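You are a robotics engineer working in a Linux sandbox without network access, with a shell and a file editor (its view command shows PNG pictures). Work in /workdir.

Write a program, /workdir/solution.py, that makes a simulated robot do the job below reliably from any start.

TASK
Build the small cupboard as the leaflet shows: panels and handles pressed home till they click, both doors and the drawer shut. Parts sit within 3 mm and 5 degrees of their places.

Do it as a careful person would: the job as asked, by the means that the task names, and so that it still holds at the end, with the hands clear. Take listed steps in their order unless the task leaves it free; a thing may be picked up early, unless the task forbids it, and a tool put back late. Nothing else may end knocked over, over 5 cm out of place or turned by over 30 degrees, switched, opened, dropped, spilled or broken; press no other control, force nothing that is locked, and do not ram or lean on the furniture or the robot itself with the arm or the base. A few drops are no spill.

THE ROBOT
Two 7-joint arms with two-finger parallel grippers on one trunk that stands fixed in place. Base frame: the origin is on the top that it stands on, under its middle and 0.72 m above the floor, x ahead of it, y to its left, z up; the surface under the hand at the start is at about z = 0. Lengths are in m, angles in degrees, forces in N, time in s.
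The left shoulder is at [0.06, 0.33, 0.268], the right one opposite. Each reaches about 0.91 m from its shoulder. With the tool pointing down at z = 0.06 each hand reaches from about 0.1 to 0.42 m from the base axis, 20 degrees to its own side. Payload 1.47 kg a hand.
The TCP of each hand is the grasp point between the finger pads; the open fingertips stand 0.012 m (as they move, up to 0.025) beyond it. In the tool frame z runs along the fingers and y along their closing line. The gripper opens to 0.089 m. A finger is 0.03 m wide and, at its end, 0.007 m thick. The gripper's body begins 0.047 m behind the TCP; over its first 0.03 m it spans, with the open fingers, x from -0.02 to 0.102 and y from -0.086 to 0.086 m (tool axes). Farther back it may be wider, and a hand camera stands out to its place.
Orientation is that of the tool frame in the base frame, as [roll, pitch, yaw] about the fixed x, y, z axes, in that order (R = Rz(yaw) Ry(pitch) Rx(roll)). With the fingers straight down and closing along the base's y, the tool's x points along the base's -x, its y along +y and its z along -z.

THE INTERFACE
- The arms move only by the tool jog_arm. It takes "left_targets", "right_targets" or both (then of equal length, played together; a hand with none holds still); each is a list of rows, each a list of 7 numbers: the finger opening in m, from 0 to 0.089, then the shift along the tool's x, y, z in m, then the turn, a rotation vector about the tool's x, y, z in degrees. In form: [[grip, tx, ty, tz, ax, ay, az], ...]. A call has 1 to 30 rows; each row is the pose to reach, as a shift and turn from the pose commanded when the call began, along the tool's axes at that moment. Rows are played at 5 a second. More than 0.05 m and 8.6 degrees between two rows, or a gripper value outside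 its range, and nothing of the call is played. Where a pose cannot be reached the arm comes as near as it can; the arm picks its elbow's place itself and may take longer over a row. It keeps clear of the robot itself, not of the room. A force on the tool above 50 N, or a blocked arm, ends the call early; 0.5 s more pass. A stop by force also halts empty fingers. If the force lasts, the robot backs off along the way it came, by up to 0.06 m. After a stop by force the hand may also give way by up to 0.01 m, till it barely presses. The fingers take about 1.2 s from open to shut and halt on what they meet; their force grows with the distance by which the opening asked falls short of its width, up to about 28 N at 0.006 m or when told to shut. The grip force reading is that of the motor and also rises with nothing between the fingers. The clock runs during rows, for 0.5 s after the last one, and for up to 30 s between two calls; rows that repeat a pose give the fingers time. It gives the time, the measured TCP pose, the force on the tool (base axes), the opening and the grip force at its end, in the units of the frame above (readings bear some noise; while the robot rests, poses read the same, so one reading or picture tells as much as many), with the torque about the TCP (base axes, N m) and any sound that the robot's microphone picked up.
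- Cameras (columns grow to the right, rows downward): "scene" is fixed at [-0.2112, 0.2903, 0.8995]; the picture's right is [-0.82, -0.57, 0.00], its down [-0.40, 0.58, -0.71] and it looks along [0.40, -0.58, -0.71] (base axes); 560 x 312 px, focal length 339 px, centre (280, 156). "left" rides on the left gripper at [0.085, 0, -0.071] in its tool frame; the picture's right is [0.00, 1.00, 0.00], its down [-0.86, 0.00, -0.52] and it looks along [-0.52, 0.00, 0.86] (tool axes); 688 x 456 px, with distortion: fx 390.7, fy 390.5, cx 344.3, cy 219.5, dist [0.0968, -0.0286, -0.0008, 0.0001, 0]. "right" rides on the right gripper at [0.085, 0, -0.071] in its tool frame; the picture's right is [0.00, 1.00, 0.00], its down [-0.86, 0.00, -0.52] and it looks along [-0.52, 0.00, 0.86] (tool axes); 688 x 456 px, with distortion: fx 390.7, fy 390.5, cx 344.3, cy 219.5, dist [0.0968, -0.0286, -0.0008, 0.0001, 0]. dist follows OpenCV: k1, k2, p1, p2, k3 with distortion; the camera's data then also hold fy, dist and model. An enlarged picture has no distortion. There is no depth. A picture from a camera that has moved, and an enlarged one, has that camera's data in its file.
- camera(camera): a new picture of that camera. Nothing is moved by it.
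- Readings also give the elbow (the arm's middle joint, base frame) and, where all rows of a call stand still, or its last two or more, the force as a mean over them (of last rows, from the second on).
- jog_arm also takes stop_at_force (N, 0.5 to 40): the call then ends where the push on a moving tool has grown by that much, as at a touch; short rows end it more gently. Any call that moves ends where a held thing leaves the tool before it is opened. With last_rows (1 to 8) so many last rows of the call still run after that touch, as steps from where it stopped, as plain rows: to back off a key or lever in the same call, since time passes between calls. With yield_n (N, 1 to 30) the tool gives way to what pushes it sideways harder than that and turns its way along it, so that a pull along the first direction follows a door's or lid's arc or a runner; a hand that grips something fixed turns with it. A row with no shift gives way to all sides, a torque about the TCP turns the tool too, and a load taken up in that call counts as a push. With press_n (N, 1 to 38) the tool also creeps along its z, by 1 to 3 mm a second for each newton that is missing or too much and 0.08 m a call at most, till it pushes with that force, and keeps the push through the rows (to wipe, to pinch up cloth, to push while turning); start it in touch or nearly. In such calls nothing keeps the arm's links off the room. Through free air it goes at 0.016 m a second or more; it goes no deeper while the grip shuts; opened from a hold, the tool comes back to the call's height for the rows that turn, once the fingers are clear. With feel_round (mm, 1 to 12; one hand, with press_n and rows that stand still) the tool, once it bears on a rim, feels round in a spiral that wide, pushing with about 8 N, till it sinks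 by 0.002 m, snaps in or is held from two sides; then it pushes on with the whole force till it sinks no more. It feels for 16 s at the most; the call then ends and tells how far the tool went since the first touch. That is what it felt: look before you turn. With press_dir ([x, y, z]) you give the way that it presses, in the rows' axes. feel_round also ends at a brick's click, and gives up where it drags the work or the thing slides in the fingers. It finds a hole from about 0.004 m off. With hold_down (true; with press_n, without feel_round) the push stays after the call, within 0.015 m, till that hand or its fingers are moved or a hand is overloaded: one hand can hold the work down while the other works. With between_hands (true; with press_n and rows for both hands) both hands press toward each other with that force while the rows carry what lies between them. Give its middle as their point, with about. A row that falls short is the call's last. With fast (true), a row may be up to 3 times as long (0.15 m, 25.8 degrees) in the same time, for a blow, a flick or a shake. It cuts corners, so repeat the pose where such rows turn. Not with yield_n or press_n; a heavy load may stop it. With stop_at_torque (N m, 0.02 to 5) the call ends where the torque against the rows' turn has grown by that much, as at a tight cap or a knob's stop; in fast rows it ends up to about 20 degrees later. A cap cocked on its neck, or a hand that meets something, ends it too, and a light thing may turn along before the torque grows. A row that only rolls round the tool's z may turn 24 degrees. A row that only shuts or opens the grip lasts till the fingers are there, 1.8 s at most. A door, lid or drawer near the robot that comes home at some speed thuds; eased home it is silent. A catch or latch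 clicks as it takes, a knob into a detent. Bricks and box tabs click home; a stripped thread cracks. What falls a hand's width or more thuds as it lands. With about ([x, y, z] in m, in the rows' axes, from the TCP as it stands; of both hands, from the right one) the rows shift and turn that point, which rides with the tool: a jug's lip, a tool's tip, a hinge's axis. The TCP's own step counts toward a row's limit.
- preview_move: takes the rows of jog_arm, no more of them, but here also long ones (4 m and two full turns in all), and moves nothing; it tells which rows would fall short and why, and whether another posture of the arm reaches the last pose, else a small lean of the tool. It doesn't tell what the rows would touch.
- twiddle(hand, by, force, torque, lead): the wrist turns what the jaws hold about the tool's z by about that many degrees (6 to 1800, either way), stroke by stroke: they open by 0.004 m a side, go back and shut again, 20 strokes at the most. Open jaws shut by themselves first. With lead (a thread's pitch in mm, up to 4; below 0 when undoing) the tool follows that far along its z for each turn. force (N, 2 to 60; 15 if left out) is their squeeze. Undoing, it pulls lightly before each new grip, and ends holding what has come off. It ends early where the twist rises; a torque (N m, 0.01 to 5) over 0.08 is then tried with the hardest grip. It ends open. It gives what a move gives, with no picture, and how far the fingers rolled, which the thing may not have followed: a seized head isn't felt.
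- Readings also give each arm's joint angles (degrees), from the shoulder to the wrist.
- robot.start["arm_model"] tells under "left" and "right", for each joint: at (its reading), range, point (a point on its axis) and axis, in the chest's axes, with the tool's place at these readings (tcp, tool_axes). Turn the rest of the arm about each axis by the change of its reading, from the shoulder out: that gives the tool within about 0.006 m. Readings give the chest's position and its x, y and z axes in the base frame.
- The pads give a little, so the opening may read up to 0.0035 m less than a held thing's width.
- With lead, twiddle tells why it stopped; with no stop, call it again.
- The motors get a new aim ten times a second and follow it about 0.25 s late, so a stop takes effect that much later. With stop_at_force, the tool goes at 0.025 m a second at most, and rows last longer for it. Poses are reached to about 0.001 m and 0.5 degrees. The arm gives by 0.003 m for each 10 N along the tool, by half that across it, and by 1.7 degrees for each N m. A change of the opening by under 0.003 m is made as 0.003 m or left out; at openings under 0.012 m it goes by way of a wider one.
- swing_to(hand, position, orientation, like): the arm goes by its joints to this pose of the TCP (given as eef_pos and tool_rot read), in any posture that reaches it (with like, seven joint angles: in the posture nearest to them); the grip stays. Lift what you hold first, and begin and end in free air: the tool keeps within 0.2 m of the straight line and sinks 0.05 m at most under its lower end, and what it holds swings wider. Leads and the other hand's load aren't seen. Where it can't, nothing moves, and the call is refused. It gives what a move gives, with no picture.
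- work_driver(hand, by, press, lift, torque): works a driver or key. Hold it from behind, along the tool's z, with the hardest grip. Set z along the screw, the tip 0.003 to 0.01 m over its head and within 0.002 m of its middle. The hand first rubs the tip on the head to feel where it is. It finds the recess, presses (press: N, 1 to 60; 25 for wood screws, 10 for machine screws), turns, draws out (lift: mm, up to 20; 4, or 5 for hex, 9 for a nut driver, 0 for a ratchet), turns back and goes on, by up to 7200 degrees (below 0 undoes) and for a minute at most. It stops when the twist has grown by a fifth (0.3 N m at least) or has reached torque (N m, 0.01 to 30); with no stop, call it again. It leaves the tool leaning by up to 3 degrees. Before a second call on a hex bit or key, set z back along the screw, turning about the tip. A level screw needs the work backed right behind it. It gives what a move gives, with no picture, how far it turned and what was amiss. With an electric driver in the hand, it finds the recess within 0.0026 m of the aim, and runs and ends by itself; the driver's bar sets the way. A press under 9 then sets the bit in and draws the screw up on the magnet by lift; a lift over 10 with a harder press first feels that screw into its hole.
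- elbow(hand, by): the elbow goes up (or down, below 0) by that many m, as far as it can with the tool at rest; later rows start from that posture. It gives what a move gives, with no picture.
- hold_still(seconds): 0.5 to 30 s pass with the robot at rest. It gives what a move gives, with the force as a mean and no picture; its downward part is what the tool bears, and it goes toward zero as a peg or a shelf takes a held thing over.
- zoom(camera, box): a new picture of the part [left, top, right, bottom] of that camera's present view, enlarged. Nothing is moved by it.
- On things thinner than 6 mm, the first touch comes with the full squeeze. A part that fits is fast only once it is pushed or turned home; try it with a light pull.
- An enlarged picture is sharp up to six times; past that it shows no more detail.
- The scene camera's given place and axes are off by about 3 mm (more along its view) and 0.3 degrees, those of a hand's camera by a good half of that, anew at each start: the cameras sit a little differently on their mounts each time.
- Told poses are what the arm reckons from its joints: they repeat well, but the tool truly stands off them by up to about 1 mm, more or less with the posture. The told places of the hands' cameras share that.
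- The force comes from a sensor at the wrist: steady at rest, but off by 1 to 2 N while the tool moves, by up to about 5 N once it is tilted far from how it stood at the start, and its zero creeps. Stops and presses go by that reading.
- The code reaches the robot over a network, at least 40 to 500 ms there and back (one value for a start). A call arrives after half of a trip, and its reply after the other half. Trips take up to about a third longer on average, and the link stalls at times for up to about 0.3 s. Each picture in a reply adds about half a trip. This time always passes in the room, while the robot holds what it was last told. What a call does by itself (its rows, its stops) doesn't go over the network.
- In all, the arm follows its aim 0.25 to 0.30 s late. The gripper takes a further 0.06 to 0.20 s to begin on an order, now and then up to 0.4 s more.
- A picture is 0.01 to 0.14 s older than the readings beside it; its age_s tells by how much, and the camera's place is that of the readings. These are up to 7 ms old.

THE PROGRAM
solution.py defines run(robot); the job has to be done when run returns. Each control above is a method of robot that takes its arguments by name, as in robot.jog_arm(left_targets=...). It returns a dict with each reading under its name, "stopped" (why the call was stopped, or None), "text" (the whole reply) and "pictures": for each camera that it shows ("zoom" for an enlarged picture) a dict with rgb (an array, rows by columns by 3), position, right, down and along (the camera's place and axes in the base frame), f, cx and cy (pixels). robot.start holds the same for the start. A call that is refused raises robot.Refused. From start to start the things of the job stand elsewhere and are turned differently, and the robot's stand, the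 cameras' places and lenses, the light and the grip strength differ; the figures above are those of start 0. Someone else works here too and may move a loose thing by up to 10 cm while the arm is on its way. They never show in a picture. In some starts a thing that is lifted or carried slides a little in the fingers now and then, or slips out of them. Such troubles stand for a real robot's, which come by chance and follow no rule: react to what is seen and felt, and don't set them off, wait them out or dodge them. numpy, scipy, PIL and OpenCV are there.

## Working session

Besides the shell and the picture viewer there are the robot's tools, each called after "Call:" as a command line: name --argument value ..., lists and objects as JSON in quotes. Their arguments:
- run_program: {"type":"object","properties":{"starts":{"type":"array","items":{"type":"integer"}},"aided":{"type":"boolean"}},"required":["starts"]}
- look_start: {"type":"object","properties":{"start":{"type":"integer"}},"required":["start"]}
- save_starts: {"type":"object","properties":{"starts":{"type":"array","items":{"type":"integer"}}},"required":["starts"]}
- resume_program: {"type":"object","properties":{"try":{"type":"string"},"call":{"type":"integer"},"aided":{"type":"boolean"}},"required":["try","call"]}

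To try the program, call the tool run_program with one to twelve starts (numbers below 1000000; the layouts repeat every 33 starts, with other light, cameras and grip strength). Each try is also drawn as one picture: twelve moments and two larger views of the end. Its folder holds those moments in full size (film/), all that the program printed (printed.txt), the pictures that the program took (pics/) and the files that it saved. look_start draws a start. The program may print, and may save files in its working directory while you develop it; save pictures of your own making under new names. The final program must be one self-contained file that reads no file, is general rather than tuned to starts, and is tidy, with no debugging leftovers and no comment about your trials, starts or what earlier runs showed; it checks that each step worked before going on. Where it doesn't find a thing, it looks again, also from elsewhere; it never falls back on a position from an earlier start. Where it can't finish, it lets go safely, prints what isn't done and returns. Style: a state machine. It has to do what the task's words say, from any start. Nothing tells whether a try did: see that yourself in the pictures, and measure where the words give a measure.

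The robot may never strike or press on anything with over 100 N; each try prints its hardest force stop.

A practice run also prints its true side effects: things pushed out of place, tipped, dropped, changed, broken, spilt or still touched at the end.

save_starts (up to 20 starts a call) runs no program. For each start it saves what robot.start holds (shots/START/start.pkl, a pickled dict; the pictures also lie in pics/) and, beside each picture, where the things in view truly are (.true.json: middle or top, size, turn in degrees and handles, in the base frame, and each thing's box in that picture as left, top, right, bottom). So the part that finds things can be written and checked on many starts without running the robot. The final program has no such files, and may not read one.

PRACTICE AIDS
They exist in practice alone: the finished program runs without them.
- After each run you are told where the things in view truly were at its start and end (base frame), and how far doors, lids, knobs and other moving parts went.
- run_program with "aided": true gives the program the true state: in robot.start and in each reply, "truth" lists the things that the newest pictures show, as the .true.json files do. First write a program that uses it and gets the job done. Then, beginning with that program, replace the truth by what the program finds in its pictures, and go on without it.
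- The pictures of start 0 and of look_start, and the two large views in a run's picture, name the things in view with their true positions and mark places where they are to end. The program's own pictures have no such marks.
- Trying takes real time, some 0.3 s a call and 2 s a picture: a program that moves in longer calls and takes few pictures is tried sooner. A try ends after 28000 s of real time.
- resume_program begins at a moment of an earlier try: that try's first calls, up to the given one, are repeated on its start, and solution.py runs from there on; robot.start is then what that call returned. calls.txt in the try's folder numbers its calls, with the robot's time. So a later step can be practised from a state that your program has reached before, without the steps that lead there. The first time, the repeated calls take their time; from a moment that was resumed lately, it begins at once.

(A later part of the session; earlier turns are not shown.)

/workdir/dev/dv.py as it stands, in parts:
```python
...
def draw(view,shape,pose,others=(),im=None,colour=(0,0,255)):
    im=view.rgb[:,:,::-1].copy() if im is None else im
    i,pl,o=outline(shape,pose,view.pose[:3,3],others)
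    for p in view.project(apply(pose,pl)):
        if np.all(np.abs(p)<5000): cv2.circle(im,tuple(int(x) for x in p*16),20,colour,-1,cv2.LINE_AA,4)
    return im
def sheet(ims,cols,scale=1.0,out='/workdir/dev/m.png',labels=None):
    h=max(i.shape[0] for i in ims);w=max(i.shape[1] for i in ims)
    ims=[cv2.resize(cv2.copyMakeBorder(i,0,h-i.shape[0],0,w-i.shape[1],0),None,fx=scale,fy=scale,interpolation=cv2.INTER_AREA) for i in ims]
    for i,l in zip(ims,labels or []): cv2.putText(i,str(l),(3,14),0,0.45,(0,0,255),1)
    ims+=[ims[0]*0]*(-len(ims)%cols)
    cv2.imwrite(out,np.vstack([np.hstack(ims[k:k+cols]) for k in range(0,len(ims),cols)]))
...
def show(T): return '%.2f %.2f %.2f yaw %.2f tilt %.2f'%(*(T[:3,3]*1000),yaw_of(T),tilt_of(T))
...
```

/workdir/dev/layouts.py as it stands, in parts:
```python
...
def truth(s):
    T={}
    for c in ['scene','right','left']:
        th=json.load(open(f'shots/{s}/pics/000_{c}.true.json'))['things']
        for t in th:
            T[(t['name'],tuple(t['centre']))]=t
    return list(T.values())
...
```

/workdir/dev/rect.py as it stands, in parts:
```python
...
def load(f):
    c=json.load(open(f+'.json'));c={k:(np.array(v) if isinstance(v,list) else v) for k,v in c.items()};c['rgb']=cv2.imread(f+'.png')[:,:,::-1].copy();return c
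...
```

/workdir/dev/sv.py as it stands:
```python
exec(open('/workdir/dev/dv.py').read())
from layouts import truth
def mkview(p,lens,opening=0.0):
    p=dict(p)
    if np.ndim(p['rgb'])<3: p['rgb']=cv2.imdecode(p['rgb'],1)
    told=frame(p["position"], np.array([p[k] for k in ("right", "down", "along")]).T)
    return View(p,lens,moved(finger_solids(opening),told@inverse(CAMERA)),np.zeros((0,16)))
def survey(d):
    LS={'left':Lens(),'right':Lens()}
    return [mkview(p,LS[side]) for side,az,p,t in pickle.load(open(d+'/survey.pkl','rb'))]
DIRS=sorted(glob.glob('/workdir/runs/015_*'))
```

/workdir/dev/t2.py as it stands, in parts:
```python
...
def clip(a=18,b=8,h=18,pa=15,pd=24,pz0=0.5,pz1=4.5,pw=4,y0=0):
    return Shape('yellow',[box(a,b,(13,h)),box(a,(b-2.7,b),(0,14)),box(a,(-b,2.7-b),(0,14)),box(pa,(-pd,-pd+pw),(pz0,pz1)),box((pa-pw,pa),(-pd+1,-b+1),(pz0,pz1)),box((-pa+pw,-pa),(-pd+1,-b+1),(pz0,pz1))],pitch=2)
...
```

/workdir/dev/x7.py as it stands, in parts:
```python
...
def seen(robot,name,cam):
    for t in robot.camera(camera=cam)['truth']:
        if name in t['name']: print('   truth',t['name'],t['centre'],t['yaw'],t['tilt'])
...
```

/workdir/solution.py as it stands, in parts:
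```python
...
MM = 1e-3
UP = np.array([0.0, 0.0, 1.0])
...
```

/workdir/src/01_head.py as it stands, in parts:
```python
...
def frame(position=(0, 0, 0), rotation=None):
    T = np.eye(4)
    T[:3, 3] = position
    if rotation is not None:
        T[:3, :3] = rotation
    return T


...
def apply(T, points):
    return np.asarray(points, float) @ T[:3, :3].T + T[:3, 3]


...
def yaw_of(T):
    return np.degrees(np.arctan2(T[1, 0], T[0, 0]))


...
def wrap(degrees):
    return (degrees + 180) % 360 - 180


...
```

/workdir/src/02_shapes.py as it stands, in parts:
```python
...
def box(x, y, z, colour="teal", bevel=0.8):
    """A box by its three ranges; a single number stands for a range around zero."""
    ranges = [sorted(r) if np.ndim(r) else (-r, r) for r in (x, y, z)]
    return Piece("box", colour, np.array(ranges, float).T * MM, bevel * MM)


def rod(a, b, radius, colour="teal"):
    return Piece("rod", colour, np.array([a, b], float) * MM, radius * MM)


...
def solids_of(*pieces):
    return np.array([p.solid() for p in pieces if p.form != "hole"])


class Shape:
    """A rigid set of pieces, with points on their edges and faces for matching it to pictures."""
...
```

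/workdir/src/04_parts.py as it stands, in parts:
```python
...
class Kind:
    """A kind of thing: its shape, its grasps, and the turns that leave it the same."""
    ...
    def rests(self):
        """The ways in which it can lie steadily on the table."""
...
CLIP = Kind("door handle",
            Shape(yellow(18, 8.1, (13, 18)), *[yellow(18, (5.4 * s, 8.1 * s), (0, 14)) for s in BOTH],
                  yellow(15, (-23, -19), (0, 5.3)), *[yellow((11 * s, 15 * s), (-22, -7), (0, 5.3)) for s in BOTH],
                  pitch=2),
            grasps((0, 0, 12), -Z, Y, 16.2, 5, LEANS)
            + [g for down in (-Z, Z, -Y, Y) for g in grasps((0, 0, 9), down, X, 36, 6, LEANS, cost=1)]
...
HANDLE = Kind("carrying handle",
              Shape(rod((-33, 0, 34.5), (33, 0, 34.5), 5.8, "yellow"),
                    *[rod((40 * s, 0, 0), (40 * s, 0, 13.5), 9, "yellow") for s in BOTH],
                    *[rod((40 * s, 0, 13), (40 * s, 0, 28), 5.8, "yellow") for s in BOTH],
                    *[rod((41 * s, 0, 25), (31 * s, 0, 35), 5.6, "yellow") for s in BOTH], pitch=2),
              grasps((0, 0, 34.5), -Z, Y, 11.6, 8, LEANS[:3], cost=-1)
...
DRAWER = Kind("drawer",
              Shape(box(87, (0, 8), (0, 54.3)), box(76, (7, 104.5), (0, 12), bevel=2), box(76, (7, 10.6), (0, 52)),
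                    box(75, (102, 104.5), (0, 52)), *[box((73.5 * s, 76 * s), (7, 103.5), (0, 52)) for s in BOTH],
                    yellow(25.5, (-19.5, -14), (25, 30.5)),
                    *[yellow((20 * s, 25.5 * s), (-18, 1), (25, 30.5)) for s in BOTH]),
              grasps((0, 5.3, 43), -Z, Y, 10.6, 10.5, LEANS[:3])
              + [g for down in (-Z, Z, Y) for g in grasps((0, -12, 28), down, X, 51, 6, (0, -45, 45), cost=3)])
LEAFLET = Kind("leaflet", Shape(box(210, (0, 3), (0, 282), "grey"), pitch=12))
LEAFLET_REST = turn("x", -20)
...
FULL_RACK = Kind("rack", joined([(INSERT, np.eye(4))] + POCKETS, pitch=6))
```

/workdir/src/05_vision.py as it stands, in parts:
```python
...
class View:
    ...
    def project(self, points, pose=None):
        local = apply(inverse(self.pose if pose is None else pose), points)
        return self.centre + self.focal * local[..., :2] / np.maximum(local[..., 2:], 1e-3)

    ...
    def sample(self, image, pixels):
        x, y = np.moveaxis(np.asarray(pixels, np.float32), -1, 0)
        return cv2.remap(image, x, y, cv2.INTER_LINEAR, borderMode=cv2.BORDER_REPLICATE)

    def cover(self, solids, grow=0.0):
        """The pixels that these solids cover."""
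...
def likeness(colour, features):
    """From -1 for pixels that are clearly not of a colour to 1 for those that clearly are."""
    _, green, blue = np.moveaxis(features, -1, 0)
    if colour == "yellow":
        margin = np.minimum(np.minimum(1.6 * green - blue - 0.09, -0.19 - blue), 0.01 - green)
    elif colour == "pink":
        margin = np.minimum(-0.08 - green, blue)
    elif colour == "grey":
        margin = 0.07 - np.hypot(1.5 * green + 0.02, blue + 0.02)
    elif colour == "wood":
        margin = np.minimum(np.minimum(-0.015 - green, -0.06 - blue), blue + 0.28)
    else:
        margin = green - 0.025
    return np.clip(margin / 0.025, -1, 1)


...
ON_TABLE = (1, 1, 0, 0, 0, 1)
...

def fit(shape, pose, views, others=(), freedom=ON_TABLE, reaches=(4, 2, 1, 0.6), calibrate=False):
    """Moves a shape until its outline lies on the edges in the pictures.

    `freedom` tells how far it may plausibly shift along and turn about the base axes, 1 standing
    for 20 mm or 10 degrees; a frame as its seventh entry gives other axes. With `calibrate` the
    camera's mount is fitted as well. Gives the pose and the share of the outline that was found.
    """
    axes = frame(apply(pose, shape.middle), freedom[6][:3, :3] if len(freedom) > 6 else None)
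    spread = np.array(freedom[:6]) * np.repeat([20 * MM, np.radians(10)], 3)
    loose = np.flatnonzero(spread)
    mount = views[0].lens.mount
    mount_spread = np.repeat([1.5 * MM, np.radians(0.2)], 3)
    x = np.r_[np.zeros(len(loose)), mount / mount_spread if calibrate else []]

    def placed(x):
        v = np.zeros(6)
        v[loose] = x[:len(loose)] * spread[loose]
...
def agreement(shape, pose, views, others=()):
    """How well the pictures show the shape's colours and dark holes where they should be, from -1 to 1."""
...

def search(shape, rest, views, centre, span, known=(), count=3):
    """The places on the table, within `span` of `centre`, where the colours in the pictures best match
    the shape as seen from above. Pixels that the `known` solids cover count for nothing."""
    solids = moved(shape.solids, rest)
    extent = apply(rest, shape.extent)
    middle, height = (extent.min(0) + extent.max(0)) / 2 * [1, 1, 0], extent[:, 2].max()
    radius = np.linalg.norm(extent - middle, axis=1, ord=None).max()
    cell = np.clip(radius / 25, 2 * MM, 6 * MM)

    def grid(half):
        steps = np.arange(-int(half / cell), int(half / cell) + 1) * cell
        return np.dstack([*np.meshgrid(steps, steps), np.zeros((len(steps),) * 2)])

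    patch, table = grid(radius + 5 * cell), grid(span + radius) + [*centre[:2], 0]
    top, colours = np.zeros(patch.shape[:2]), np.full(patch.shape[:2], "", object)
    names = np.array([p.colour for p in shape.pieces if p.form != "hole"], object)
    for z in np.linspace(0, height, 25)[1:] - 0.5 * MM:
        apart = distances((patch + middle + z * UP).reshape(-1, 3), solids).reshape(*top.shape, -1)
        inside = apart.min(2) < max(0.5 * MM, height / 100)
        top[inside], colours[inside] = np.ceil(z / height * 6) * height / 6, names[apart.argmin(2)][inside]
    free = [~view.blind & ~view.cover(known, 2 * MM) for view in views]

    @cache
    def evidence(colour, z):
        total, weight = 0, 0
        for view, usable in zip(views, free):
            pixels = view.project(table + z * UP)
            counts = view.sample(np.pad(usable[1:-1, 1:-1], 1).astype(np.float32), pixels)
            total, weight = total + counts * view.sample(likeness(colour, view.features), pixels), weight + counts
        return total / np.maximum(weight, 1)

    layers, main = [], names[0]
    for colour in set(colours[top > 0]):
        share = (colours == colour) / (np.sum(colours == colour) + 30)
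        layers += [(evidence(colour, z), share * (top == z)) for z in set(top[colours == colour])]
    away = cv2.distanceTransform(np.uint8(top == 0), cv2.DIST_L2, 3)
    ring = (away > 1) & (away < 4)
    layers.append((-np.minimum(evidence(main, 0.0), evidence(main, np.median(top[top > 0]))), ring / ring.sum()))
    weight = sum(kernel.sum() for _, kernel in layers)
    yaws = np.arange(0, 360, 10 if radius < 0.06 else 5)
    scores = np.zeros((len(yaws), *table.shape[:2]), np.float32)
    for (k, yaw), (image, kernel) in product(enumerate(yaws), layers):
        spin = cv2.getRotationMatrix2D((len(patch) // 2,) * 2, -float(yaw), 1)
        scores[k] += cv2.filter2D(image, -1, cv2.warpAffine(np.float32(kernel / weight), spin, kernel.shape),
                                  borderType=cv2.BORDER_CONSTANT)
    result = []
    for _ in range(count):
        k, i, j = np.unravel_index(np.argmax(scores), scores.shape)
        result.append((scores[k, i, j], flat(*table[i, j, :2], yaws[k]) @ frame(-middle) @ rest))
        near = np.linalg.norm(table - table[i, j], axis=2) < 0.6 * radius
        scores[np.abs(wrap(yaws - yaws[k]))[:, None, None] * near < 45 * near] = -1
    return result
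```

```bash
cd /workdir && python - <<'E'
s=open('src/05_vision.py').read()
s=s.replace('''def search(shape, rest, views, centre, span, known=(), count=3):
    """The places on the table, within `span` of `centre`, where the colours in the pictures best match
    the shape as seen from above. Pixels that the `known` solids cover count for nothing."""''','''def ground(low, high, cell):
    """A grid of points on the table."""
    x, y = np.meshgrid(*[np.arange(a, b + cell / 2, cell) for a, b in zip(low, high)])
    return np.dstack([x, y, 0 * x])


def evidence(views, colour, points, known=()):
    """How far the pictures speak for a colour at a grid of points, leaving out what the known solids cover."""
    total, weight = 0, 0
    for view in views:
        usable = np.pad(~(view.blind | view.cover(known, 2 * MM))[1:-1, 1:-1], 1).astype(np.float32)
        pixels = view.project(points)
        counts = view.sample(usable, pixels)
        total, weight = total + counts * view.sample(likeness(colour, view.features), pixels), weight + counts
    return total / np.maximum(weight, 1)


def search(shape, rest, views, region, known=(), count=3):
    """The places within a convex region of the table where the colours in the pictures best match the
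    shape as seen from above, each with its score."""''')
s=s.replace('''    radius = np.linalg.norm(extent - middle, axis=1, ord=None).max()
    cell = np.clip(radius / 25, 2 * MM, 6 * MM)

    def grid(half):
        steps = np.arange(-int(half / cell), int(half / cell) + 1) * cell
        return np.dstack([*np.meshgrid(steps, steps), np.zeros((len(steps),) * 2)])

    patch, table = grid(radius + 5 * cell), grid(span + radius) + [*centre[:2], 0]
''','''    radius = np.linalg.norm((extent - middle)[:, :2], axis=1).max()
    cell = np.clip(radius / 20, 2.5 * MM, 8 * MM)
    half = np.ones(2) * (int(radius / cell) + 5) * cell
    patch, table = ground(-half, half, cell), ground(region.min(0) - radius, region.max(0) + radius, cell)
''')
a=s.index("    free = [~view.blind"); b=s.index("    layers, main =")
s=s[:a]+"    seen = cache(lambda colour, z: evidence(views, colour, table + z * UP, known))\n"+s[b:]
s=s.replace("evidence(colour, z)","seen(colour, z)").replace("evidence(main, ","seen(main, ")
s=s.replace('''    result = []
    for _ in range(count):''','''    scores[:, np.max(np.insert(table[..., :2], 2, 1, axis=2) @ ConvexHull(region).equations.T, 2) > 0] = -1
    result = []
    for _ in range(count):''')
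s=s.replace('''    elif colour == "wood":''','''    elif colour == "paper":
        return -likeness("wood", features)
    elif colour == "wood":''')
s=s.replace('''def fit(shape, pose, views, others=(), freedom=ON_TABLE, reaches=(4, 2, 1, 0.6), calibrate=False):''','''def fit(shape, pose, views, others=(), freedom=ON_TABLE, axes=None, reaches=(4, 2, 1, 0.6), calibrate=False):''')
s=s.replace('''    `freedom` tells how far it may plausibly shift along and turn about the base axes, 1 standing
    for 20 mm or 10 degrees; a frame as its seventh entry gives other axes. With `calibrate` the
    camera's mount is fitted as well. Gives the pose and the share of the outline that was found.
    """
    axes = frame(apply(pose, shape.middle), freedom[6][:3, :3] if len(freedom) > 6 else None)
    spread = np.array(freedom[:6])''','''    `freedom` tells how far it may plausibly shift along and turn about `axes` (level ones through its
    middle, if none are given), 1 standing for 20 mm or 10 degrees. With `calibrate` the camera's mount
    is fitted as well. Gives the pose and the share of the outline that was found.
    """
    axes = frame(apply(pose, shape.middle)) if axes is None else axes
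    spread = np.array(freedom)''')
open('src/05_vision.py','w').write(s)
s=open('src/04_parts.py').read()
s=s.replace('box(210, (0, 3), (0, 282), "grey")','box(210, (0, 3), (0, 282), "paper")')
open('src/04_parts.py','w').write(s)
E
cat > dev/t11.py <<'E'
exec(open('/workdir/dev/sv.py').read())
def err(T,kind,cands,sym=360):
    c=apply(T,kind.shape.middle) if kind is not LEAFLET else apply(T,(0,.091,.033))
    t=min(cands,key=lambda t:np.linalg.norm(c[:2]-t['centre'][:2]))
    return '%.0f/%+.0f'%(np.linalg.norm(c[:2]-t['centre'][:2])*1000,(yaw_of(T)-t['yaw']+sym/2)%sym-sym/2)
BOARD=Kind('board',Shape(box(90,60,(0,20))))
MAST=solids_of(rod((0,0,-50),(0,0,20),50),rod((0,0,0),(-150,0,700),32))
ims=[]
for d in DIRS[int(sys.argv[1]):int(sys.argv[2])]:
    s=int(d.split('start')[1]); V=survey(d)
    TT=truth(s%33)+[t for x in pickle.load(open(d+'/survey.pkl','rb')) for t in (x[3] or [])]
    g=ground((-.3,-1.1),(1.1,.9),.01); wood=evidence(V,'wood',g)>0.5
    n,lab=cv2.connectedComponents(cv2.morphologyEx(np.uint8(wood),cv2.MORPH_OPEN,np.ones((3,3))))
    big=np.isin(lab,[k for k in range(1,n) if (lab==k).sum()>150])
    P=g[big][:,:2]; region=P[ConvexHull(P).vertices]
    out=f'{s} {P.min(0)} {P.max(0)}'
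    im=V[4].rgb[:,:,::-1].copy(); im[V[4].cover(MAST)]//=2; ims.append(im)
    im=V[2].rgb[:,:,::-1].copy(); im[V[2].cover(MAST)]//=2; ims.append(im)
    for kind,rest,names,n,sym in ((LEAFLET,LEAFLET_REST,['leaflet'],2,360),(FULL_RACK,np.eye(4),['insert'],2,360),(BOARD,np.eye(4),['plinth','shelf','cupboard top'],9,180),(DRAWER,np.eye(4),['drawer'],2,360),(HANDLE,HANDLE.rests()[0],['carrying'],2,180),(CLIP,np.eye(4),['door handle'],4,360)):
        t0=time.time(); R=search(kind.shape,rest,V,region,(),n)
        if kind is BOARD: R=R[::2]
        c=[t for t in TT if any(k in t['name'] for k in names)]
        out+=f'\n   {kind.name[:6]} {time.time()-t0:.1f}s '
        for sc,T in R:
            T2,q=fit(kind.shape,T,V,reaches=(16,8,4) if kind is LEAFLET else (6,3,2))
            out+=' %.2f q%.2f a%.2f %s |'%(sc,q,agreement(kind.shape,T2,V),err(T2,kind,c,sym) if c else show(T2))
            if kind is LEAFLET and sc==R[0][0]: ims.append(draw(V[3],kind.shape,T2))
    print(out)
sheet(ims,3,.6)
E
python dev/t11.py 0 3
```

```text
33 [-0.07 -0.9 ] [0.78 0.9 ]
   leafle 1.5s  0.66 q0.19 a0.39 556.78 750.71 0.00 yaw 105.55 tilt 20.00 | 0.63 q0.00 a-0.04 763.85 196.21 0.00 yaw 90.00 tilt 20.00 |
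   rack 1.4s  0.61 q0.72 a0.77 1/+0 | 0.48 q0.51 a0.03 1/-180 |
   board 0.7s  0.96 q0.67 a0.79 2/-0 | 0.93 q0.51 a0.75 2/-0 | 0.90 q0.49 a0.54 261/+63 | 0.83 q0.81 a0.89 3/+1 | 0.72 q0.44 a0.57 1036/-47 |
   drawer 1.6s  0.67 q0.21 a0.48 1494/-154 | 0.62 q0.48 a0.75 3/+0 |
   carryi 3.5s  0.89 q0.97 a1.00 2/+1 | 0.45 q0.35 a-0.01 40/+77 |
   door h 1.6s  0.92 q0.75 a0.82 2/-4 | 0.88 q0.74 a0.78 2/-0 | 0.75 q0.52 a0.69 2/-93 | 0.74 q0.49 a0.62 1/-81 |
34 [-0.07 -0.9 ] [0.78 0.9 ]
   leafle 1.3s  0.66 q0.38 a0.40 346/-174 | 0.64 q0.16 a0.66 1097/-166 |
   rack 1.4s  0.54 q0.90 a0.70 1/-0 | 0.35 q0.62 a-0.04 1/+180 |
   board 0.7s  0.96 q0.65 a0.73 1/+0 | 0.93 q0.53 a0.79 2/-0 | 0.89 q0.24 a0.27 307/+22 | 0.71 q0.42 a0.61 987/+56 | 0.69 q0.76 a0.72 1/+0 |
   drawer 1.2s  0.70 q0.79 a0.87 2/-0 | 0.67 q0.22 a0.48 1523/-111 |
   carryi 3.4s  0.91 q0.93 a1.00 3/+0 | 0.48 q0.51 a0.34 41/+83 |
   door h 1.5s  0.91 q0.81 a0.99 0/-1 | 0.88 q0.83 a0.75 1/-1 | 0.75 q0.48 a0.68 2/+89 | 0.75 q0.47 a0.39 2/+91 |
36 [-0.06 -0.91] [0.79 0.9 ]
   leafle 1.3s  0.66 q0.24 a0.40 1043/-163 | 0.64 q0.46 a0.91 667/+90 |
   rack 1.5s  0.60 q0.68 a0.69 3/+0 | 0.42 q0.49 a-0.05 3/-180 |
   board 0.7s  0.95 q0.72 a0.81 2/+0 | 0.93 q0.43 a0.77 5/-0 | 0.89 q0.38 a0.52 380/-87 | 0.72 q0.59 a0.75 2/+1 | 0.72 q0.40 a0.53 999/+22 |
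   drawer 1.5s  0.68 q0.23 a0.54 1428/-161 | 0.61 q0.68 a0.67 4/+0 |
   carryi 3.3s  0.86 q0.70 a1.00 1/+0 | 0.43 q0.31 a-0.03 39/+82 |
   door h 1.5s  0.87 q0.69 a0.94 4/+1 | 0.76 q0.63 a0.60 4/+0 | 0.74 q0.43 a0.79 3/-92 | 0.71 q0.38 a0.71 4/+92 |
```

View /workdir/dev/m.png

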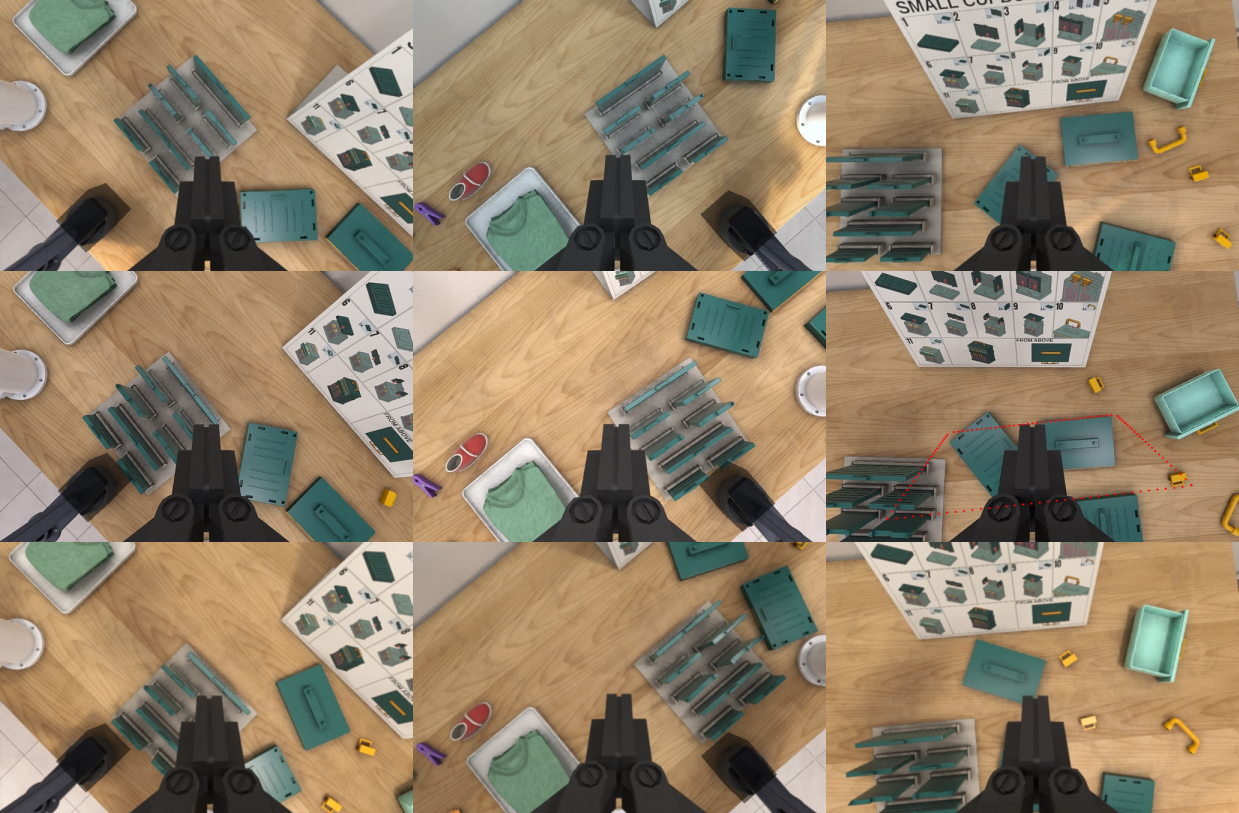

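```bash
cd /workdir && cat > dev/t12.py <<'E'
exec(open('/workdir/dev/sv.py').read())
def err(T,cands):
    c=apply(T,(0,.091,.033)); t=cands[0]
    return '%s/%+.0f'%(np.round((c[:2]-t['centre'][:2])*1000),wrap(yaw_of(T)-t['yaw']))
MAST=solids_of(rod((0,0,-50),(0,0,20),45),*[rod((-20*k,0,100*k),(-20*k-35,0,100*k+175),28) for k in range(7)])
ims=[]
for d in DIRS:
    s=int(d.split('start')[1]); V=survey(d)
    TT=[t for t in truth(s%33)+[t for x in pickle.load(open(d+'/survey.pkl','rb')) for t in (x[3] or [])] if 'leaflet' in t['name']]
    g=ground((-.3,-1.1),(1.1,.9),.005); wood=cv2.morphologyEx(np.uint8(evidence(V,'wood',g)>0.5),cv2.MORPH_OPEN,np.ones((7,7)))
    P=g[wood>0][:,:2]; region=P[ConvexHull(P).vertices]
    depth=-np.max(np.insert(g[...,:2],2,1,axis=2)@ConvexHull(region).equations.T,2)
    white=np.uint8((evidence(V,'grey',g)>0)&(depth>0.04))
    white=cv2.morphologyEx(white,cv2.MORPH_OPEN,np.ones((2,2)))
    best=max(cv2.findContours(white,cv2.RETR_EXTERNAL,cv2.CHAIN_APPROX_SIMPLE)[0],key=cv2.contourArea)
    im=np.uint8(white[...,None]*[255,255,255]+wood[...,None]*[0,60,120]); cv2.drawContours(im,[best],-1,(0,0,255),1); ims.append(im)
    FOOT=Shape(box(210,(0,120),(0,2),'paper'))
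    R=search(FOOT,np.eye(4),V,region,(),8); out=f'{s}'
    for sc,T in R:
        T2,q=fit(LEAFLET.shape,T@LEAFLET_REST,V,reaches=(24,12,6,4)); a=agreement(LEAFLET.shape,T2,V)
        if q*a>0.3: out+=' %.2f q%.2f a%.2f %s |'%(sc,q,a,err(T2,TT) if TT else show(T2))
    print(out)
    if d==DIRS[-1]:
      for k in (2,4): im=V[k].rgb[:,:,::-1].copy(); im[V[k].cover(MAST)]//=2; ims.append(cv2.resize(im[200:,:] ,None,fx=1,fy=1)[:,400:] if k==2 else im[200:,:288])
sheet(ims,7,.7)
E
python dev/t12.py
```

```text
33 0.60 q0.59 a0.58 622.24 843.95 0.00 yaw 96.21 tilt 20.00 | 0.53 q0.42 a0.87 646.96 -378.13 0.00 yaw 91.16 tilt 20.00 | 0.53 q0.71 a0.85 510.30 -377.38 0.00 yaw -88.92 tilt 20.00 | 0.48 q0.56 a0.59 223.91 292.44 0.00 yaw 1.12 tilt 20.00 |
34 0.55 q0.55 a0.56 [ -62. 1121.]/+4 | 0.55 q0.41 a0.83 [-69.   7.]/-179 | 0.55 q0.84 a0.81 [1. 1.]/-0 |
36 0.53 q0.44 a0.84 [-54.   6.]/+179 | 0.53 q0.78 a0.86 [4. 4.]/+0 |
38 0.56 q0.42 a0.92 [-71.   3.]/+175 | 0.56 q0.85 a0.87 [3. 1.]/+0 |
39 0.56 q0.44 a0.83 [-67.   3.]/+178 | 0.56 q0.81 a0.75 [-3.  3.]/+0 |
42
44 0.55 q0.39 a0.92 [-63.  -1.]/-177 | 0.55 q0.91 a0.77 [1. 4.]/+0 |
46 0.57 q0.36 a0.91 [-71.  -1.]/-177 | 0.57 q0.64 a0.90 [ 2. -0.]/+0 |
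49 0.55 q0.56 a0.57 [ -80. 1124.]/+1 | 0.54 q0.45 a0.81 [-61.   2.]/-179 | 0.54 q0.83 a0.79 [ 4. -0.]/-1 |
51 0.55 q0.88 a0.78 [ 3. -1.]/-0 |
53 0.54 q0.42 a0.81 704.82 -364.26 0.00 yaw 90.43 tilt 20.00 | 0.54 q0.81 a0.84 575.81 -362.96 0.00 yaw -90.32 tilt 20.00 |
61 0.57 q0.40 a0.94 [-66.  13.]/+177 | 0.57 q0.84 a0.85 [1. 3.]/-0 |
```

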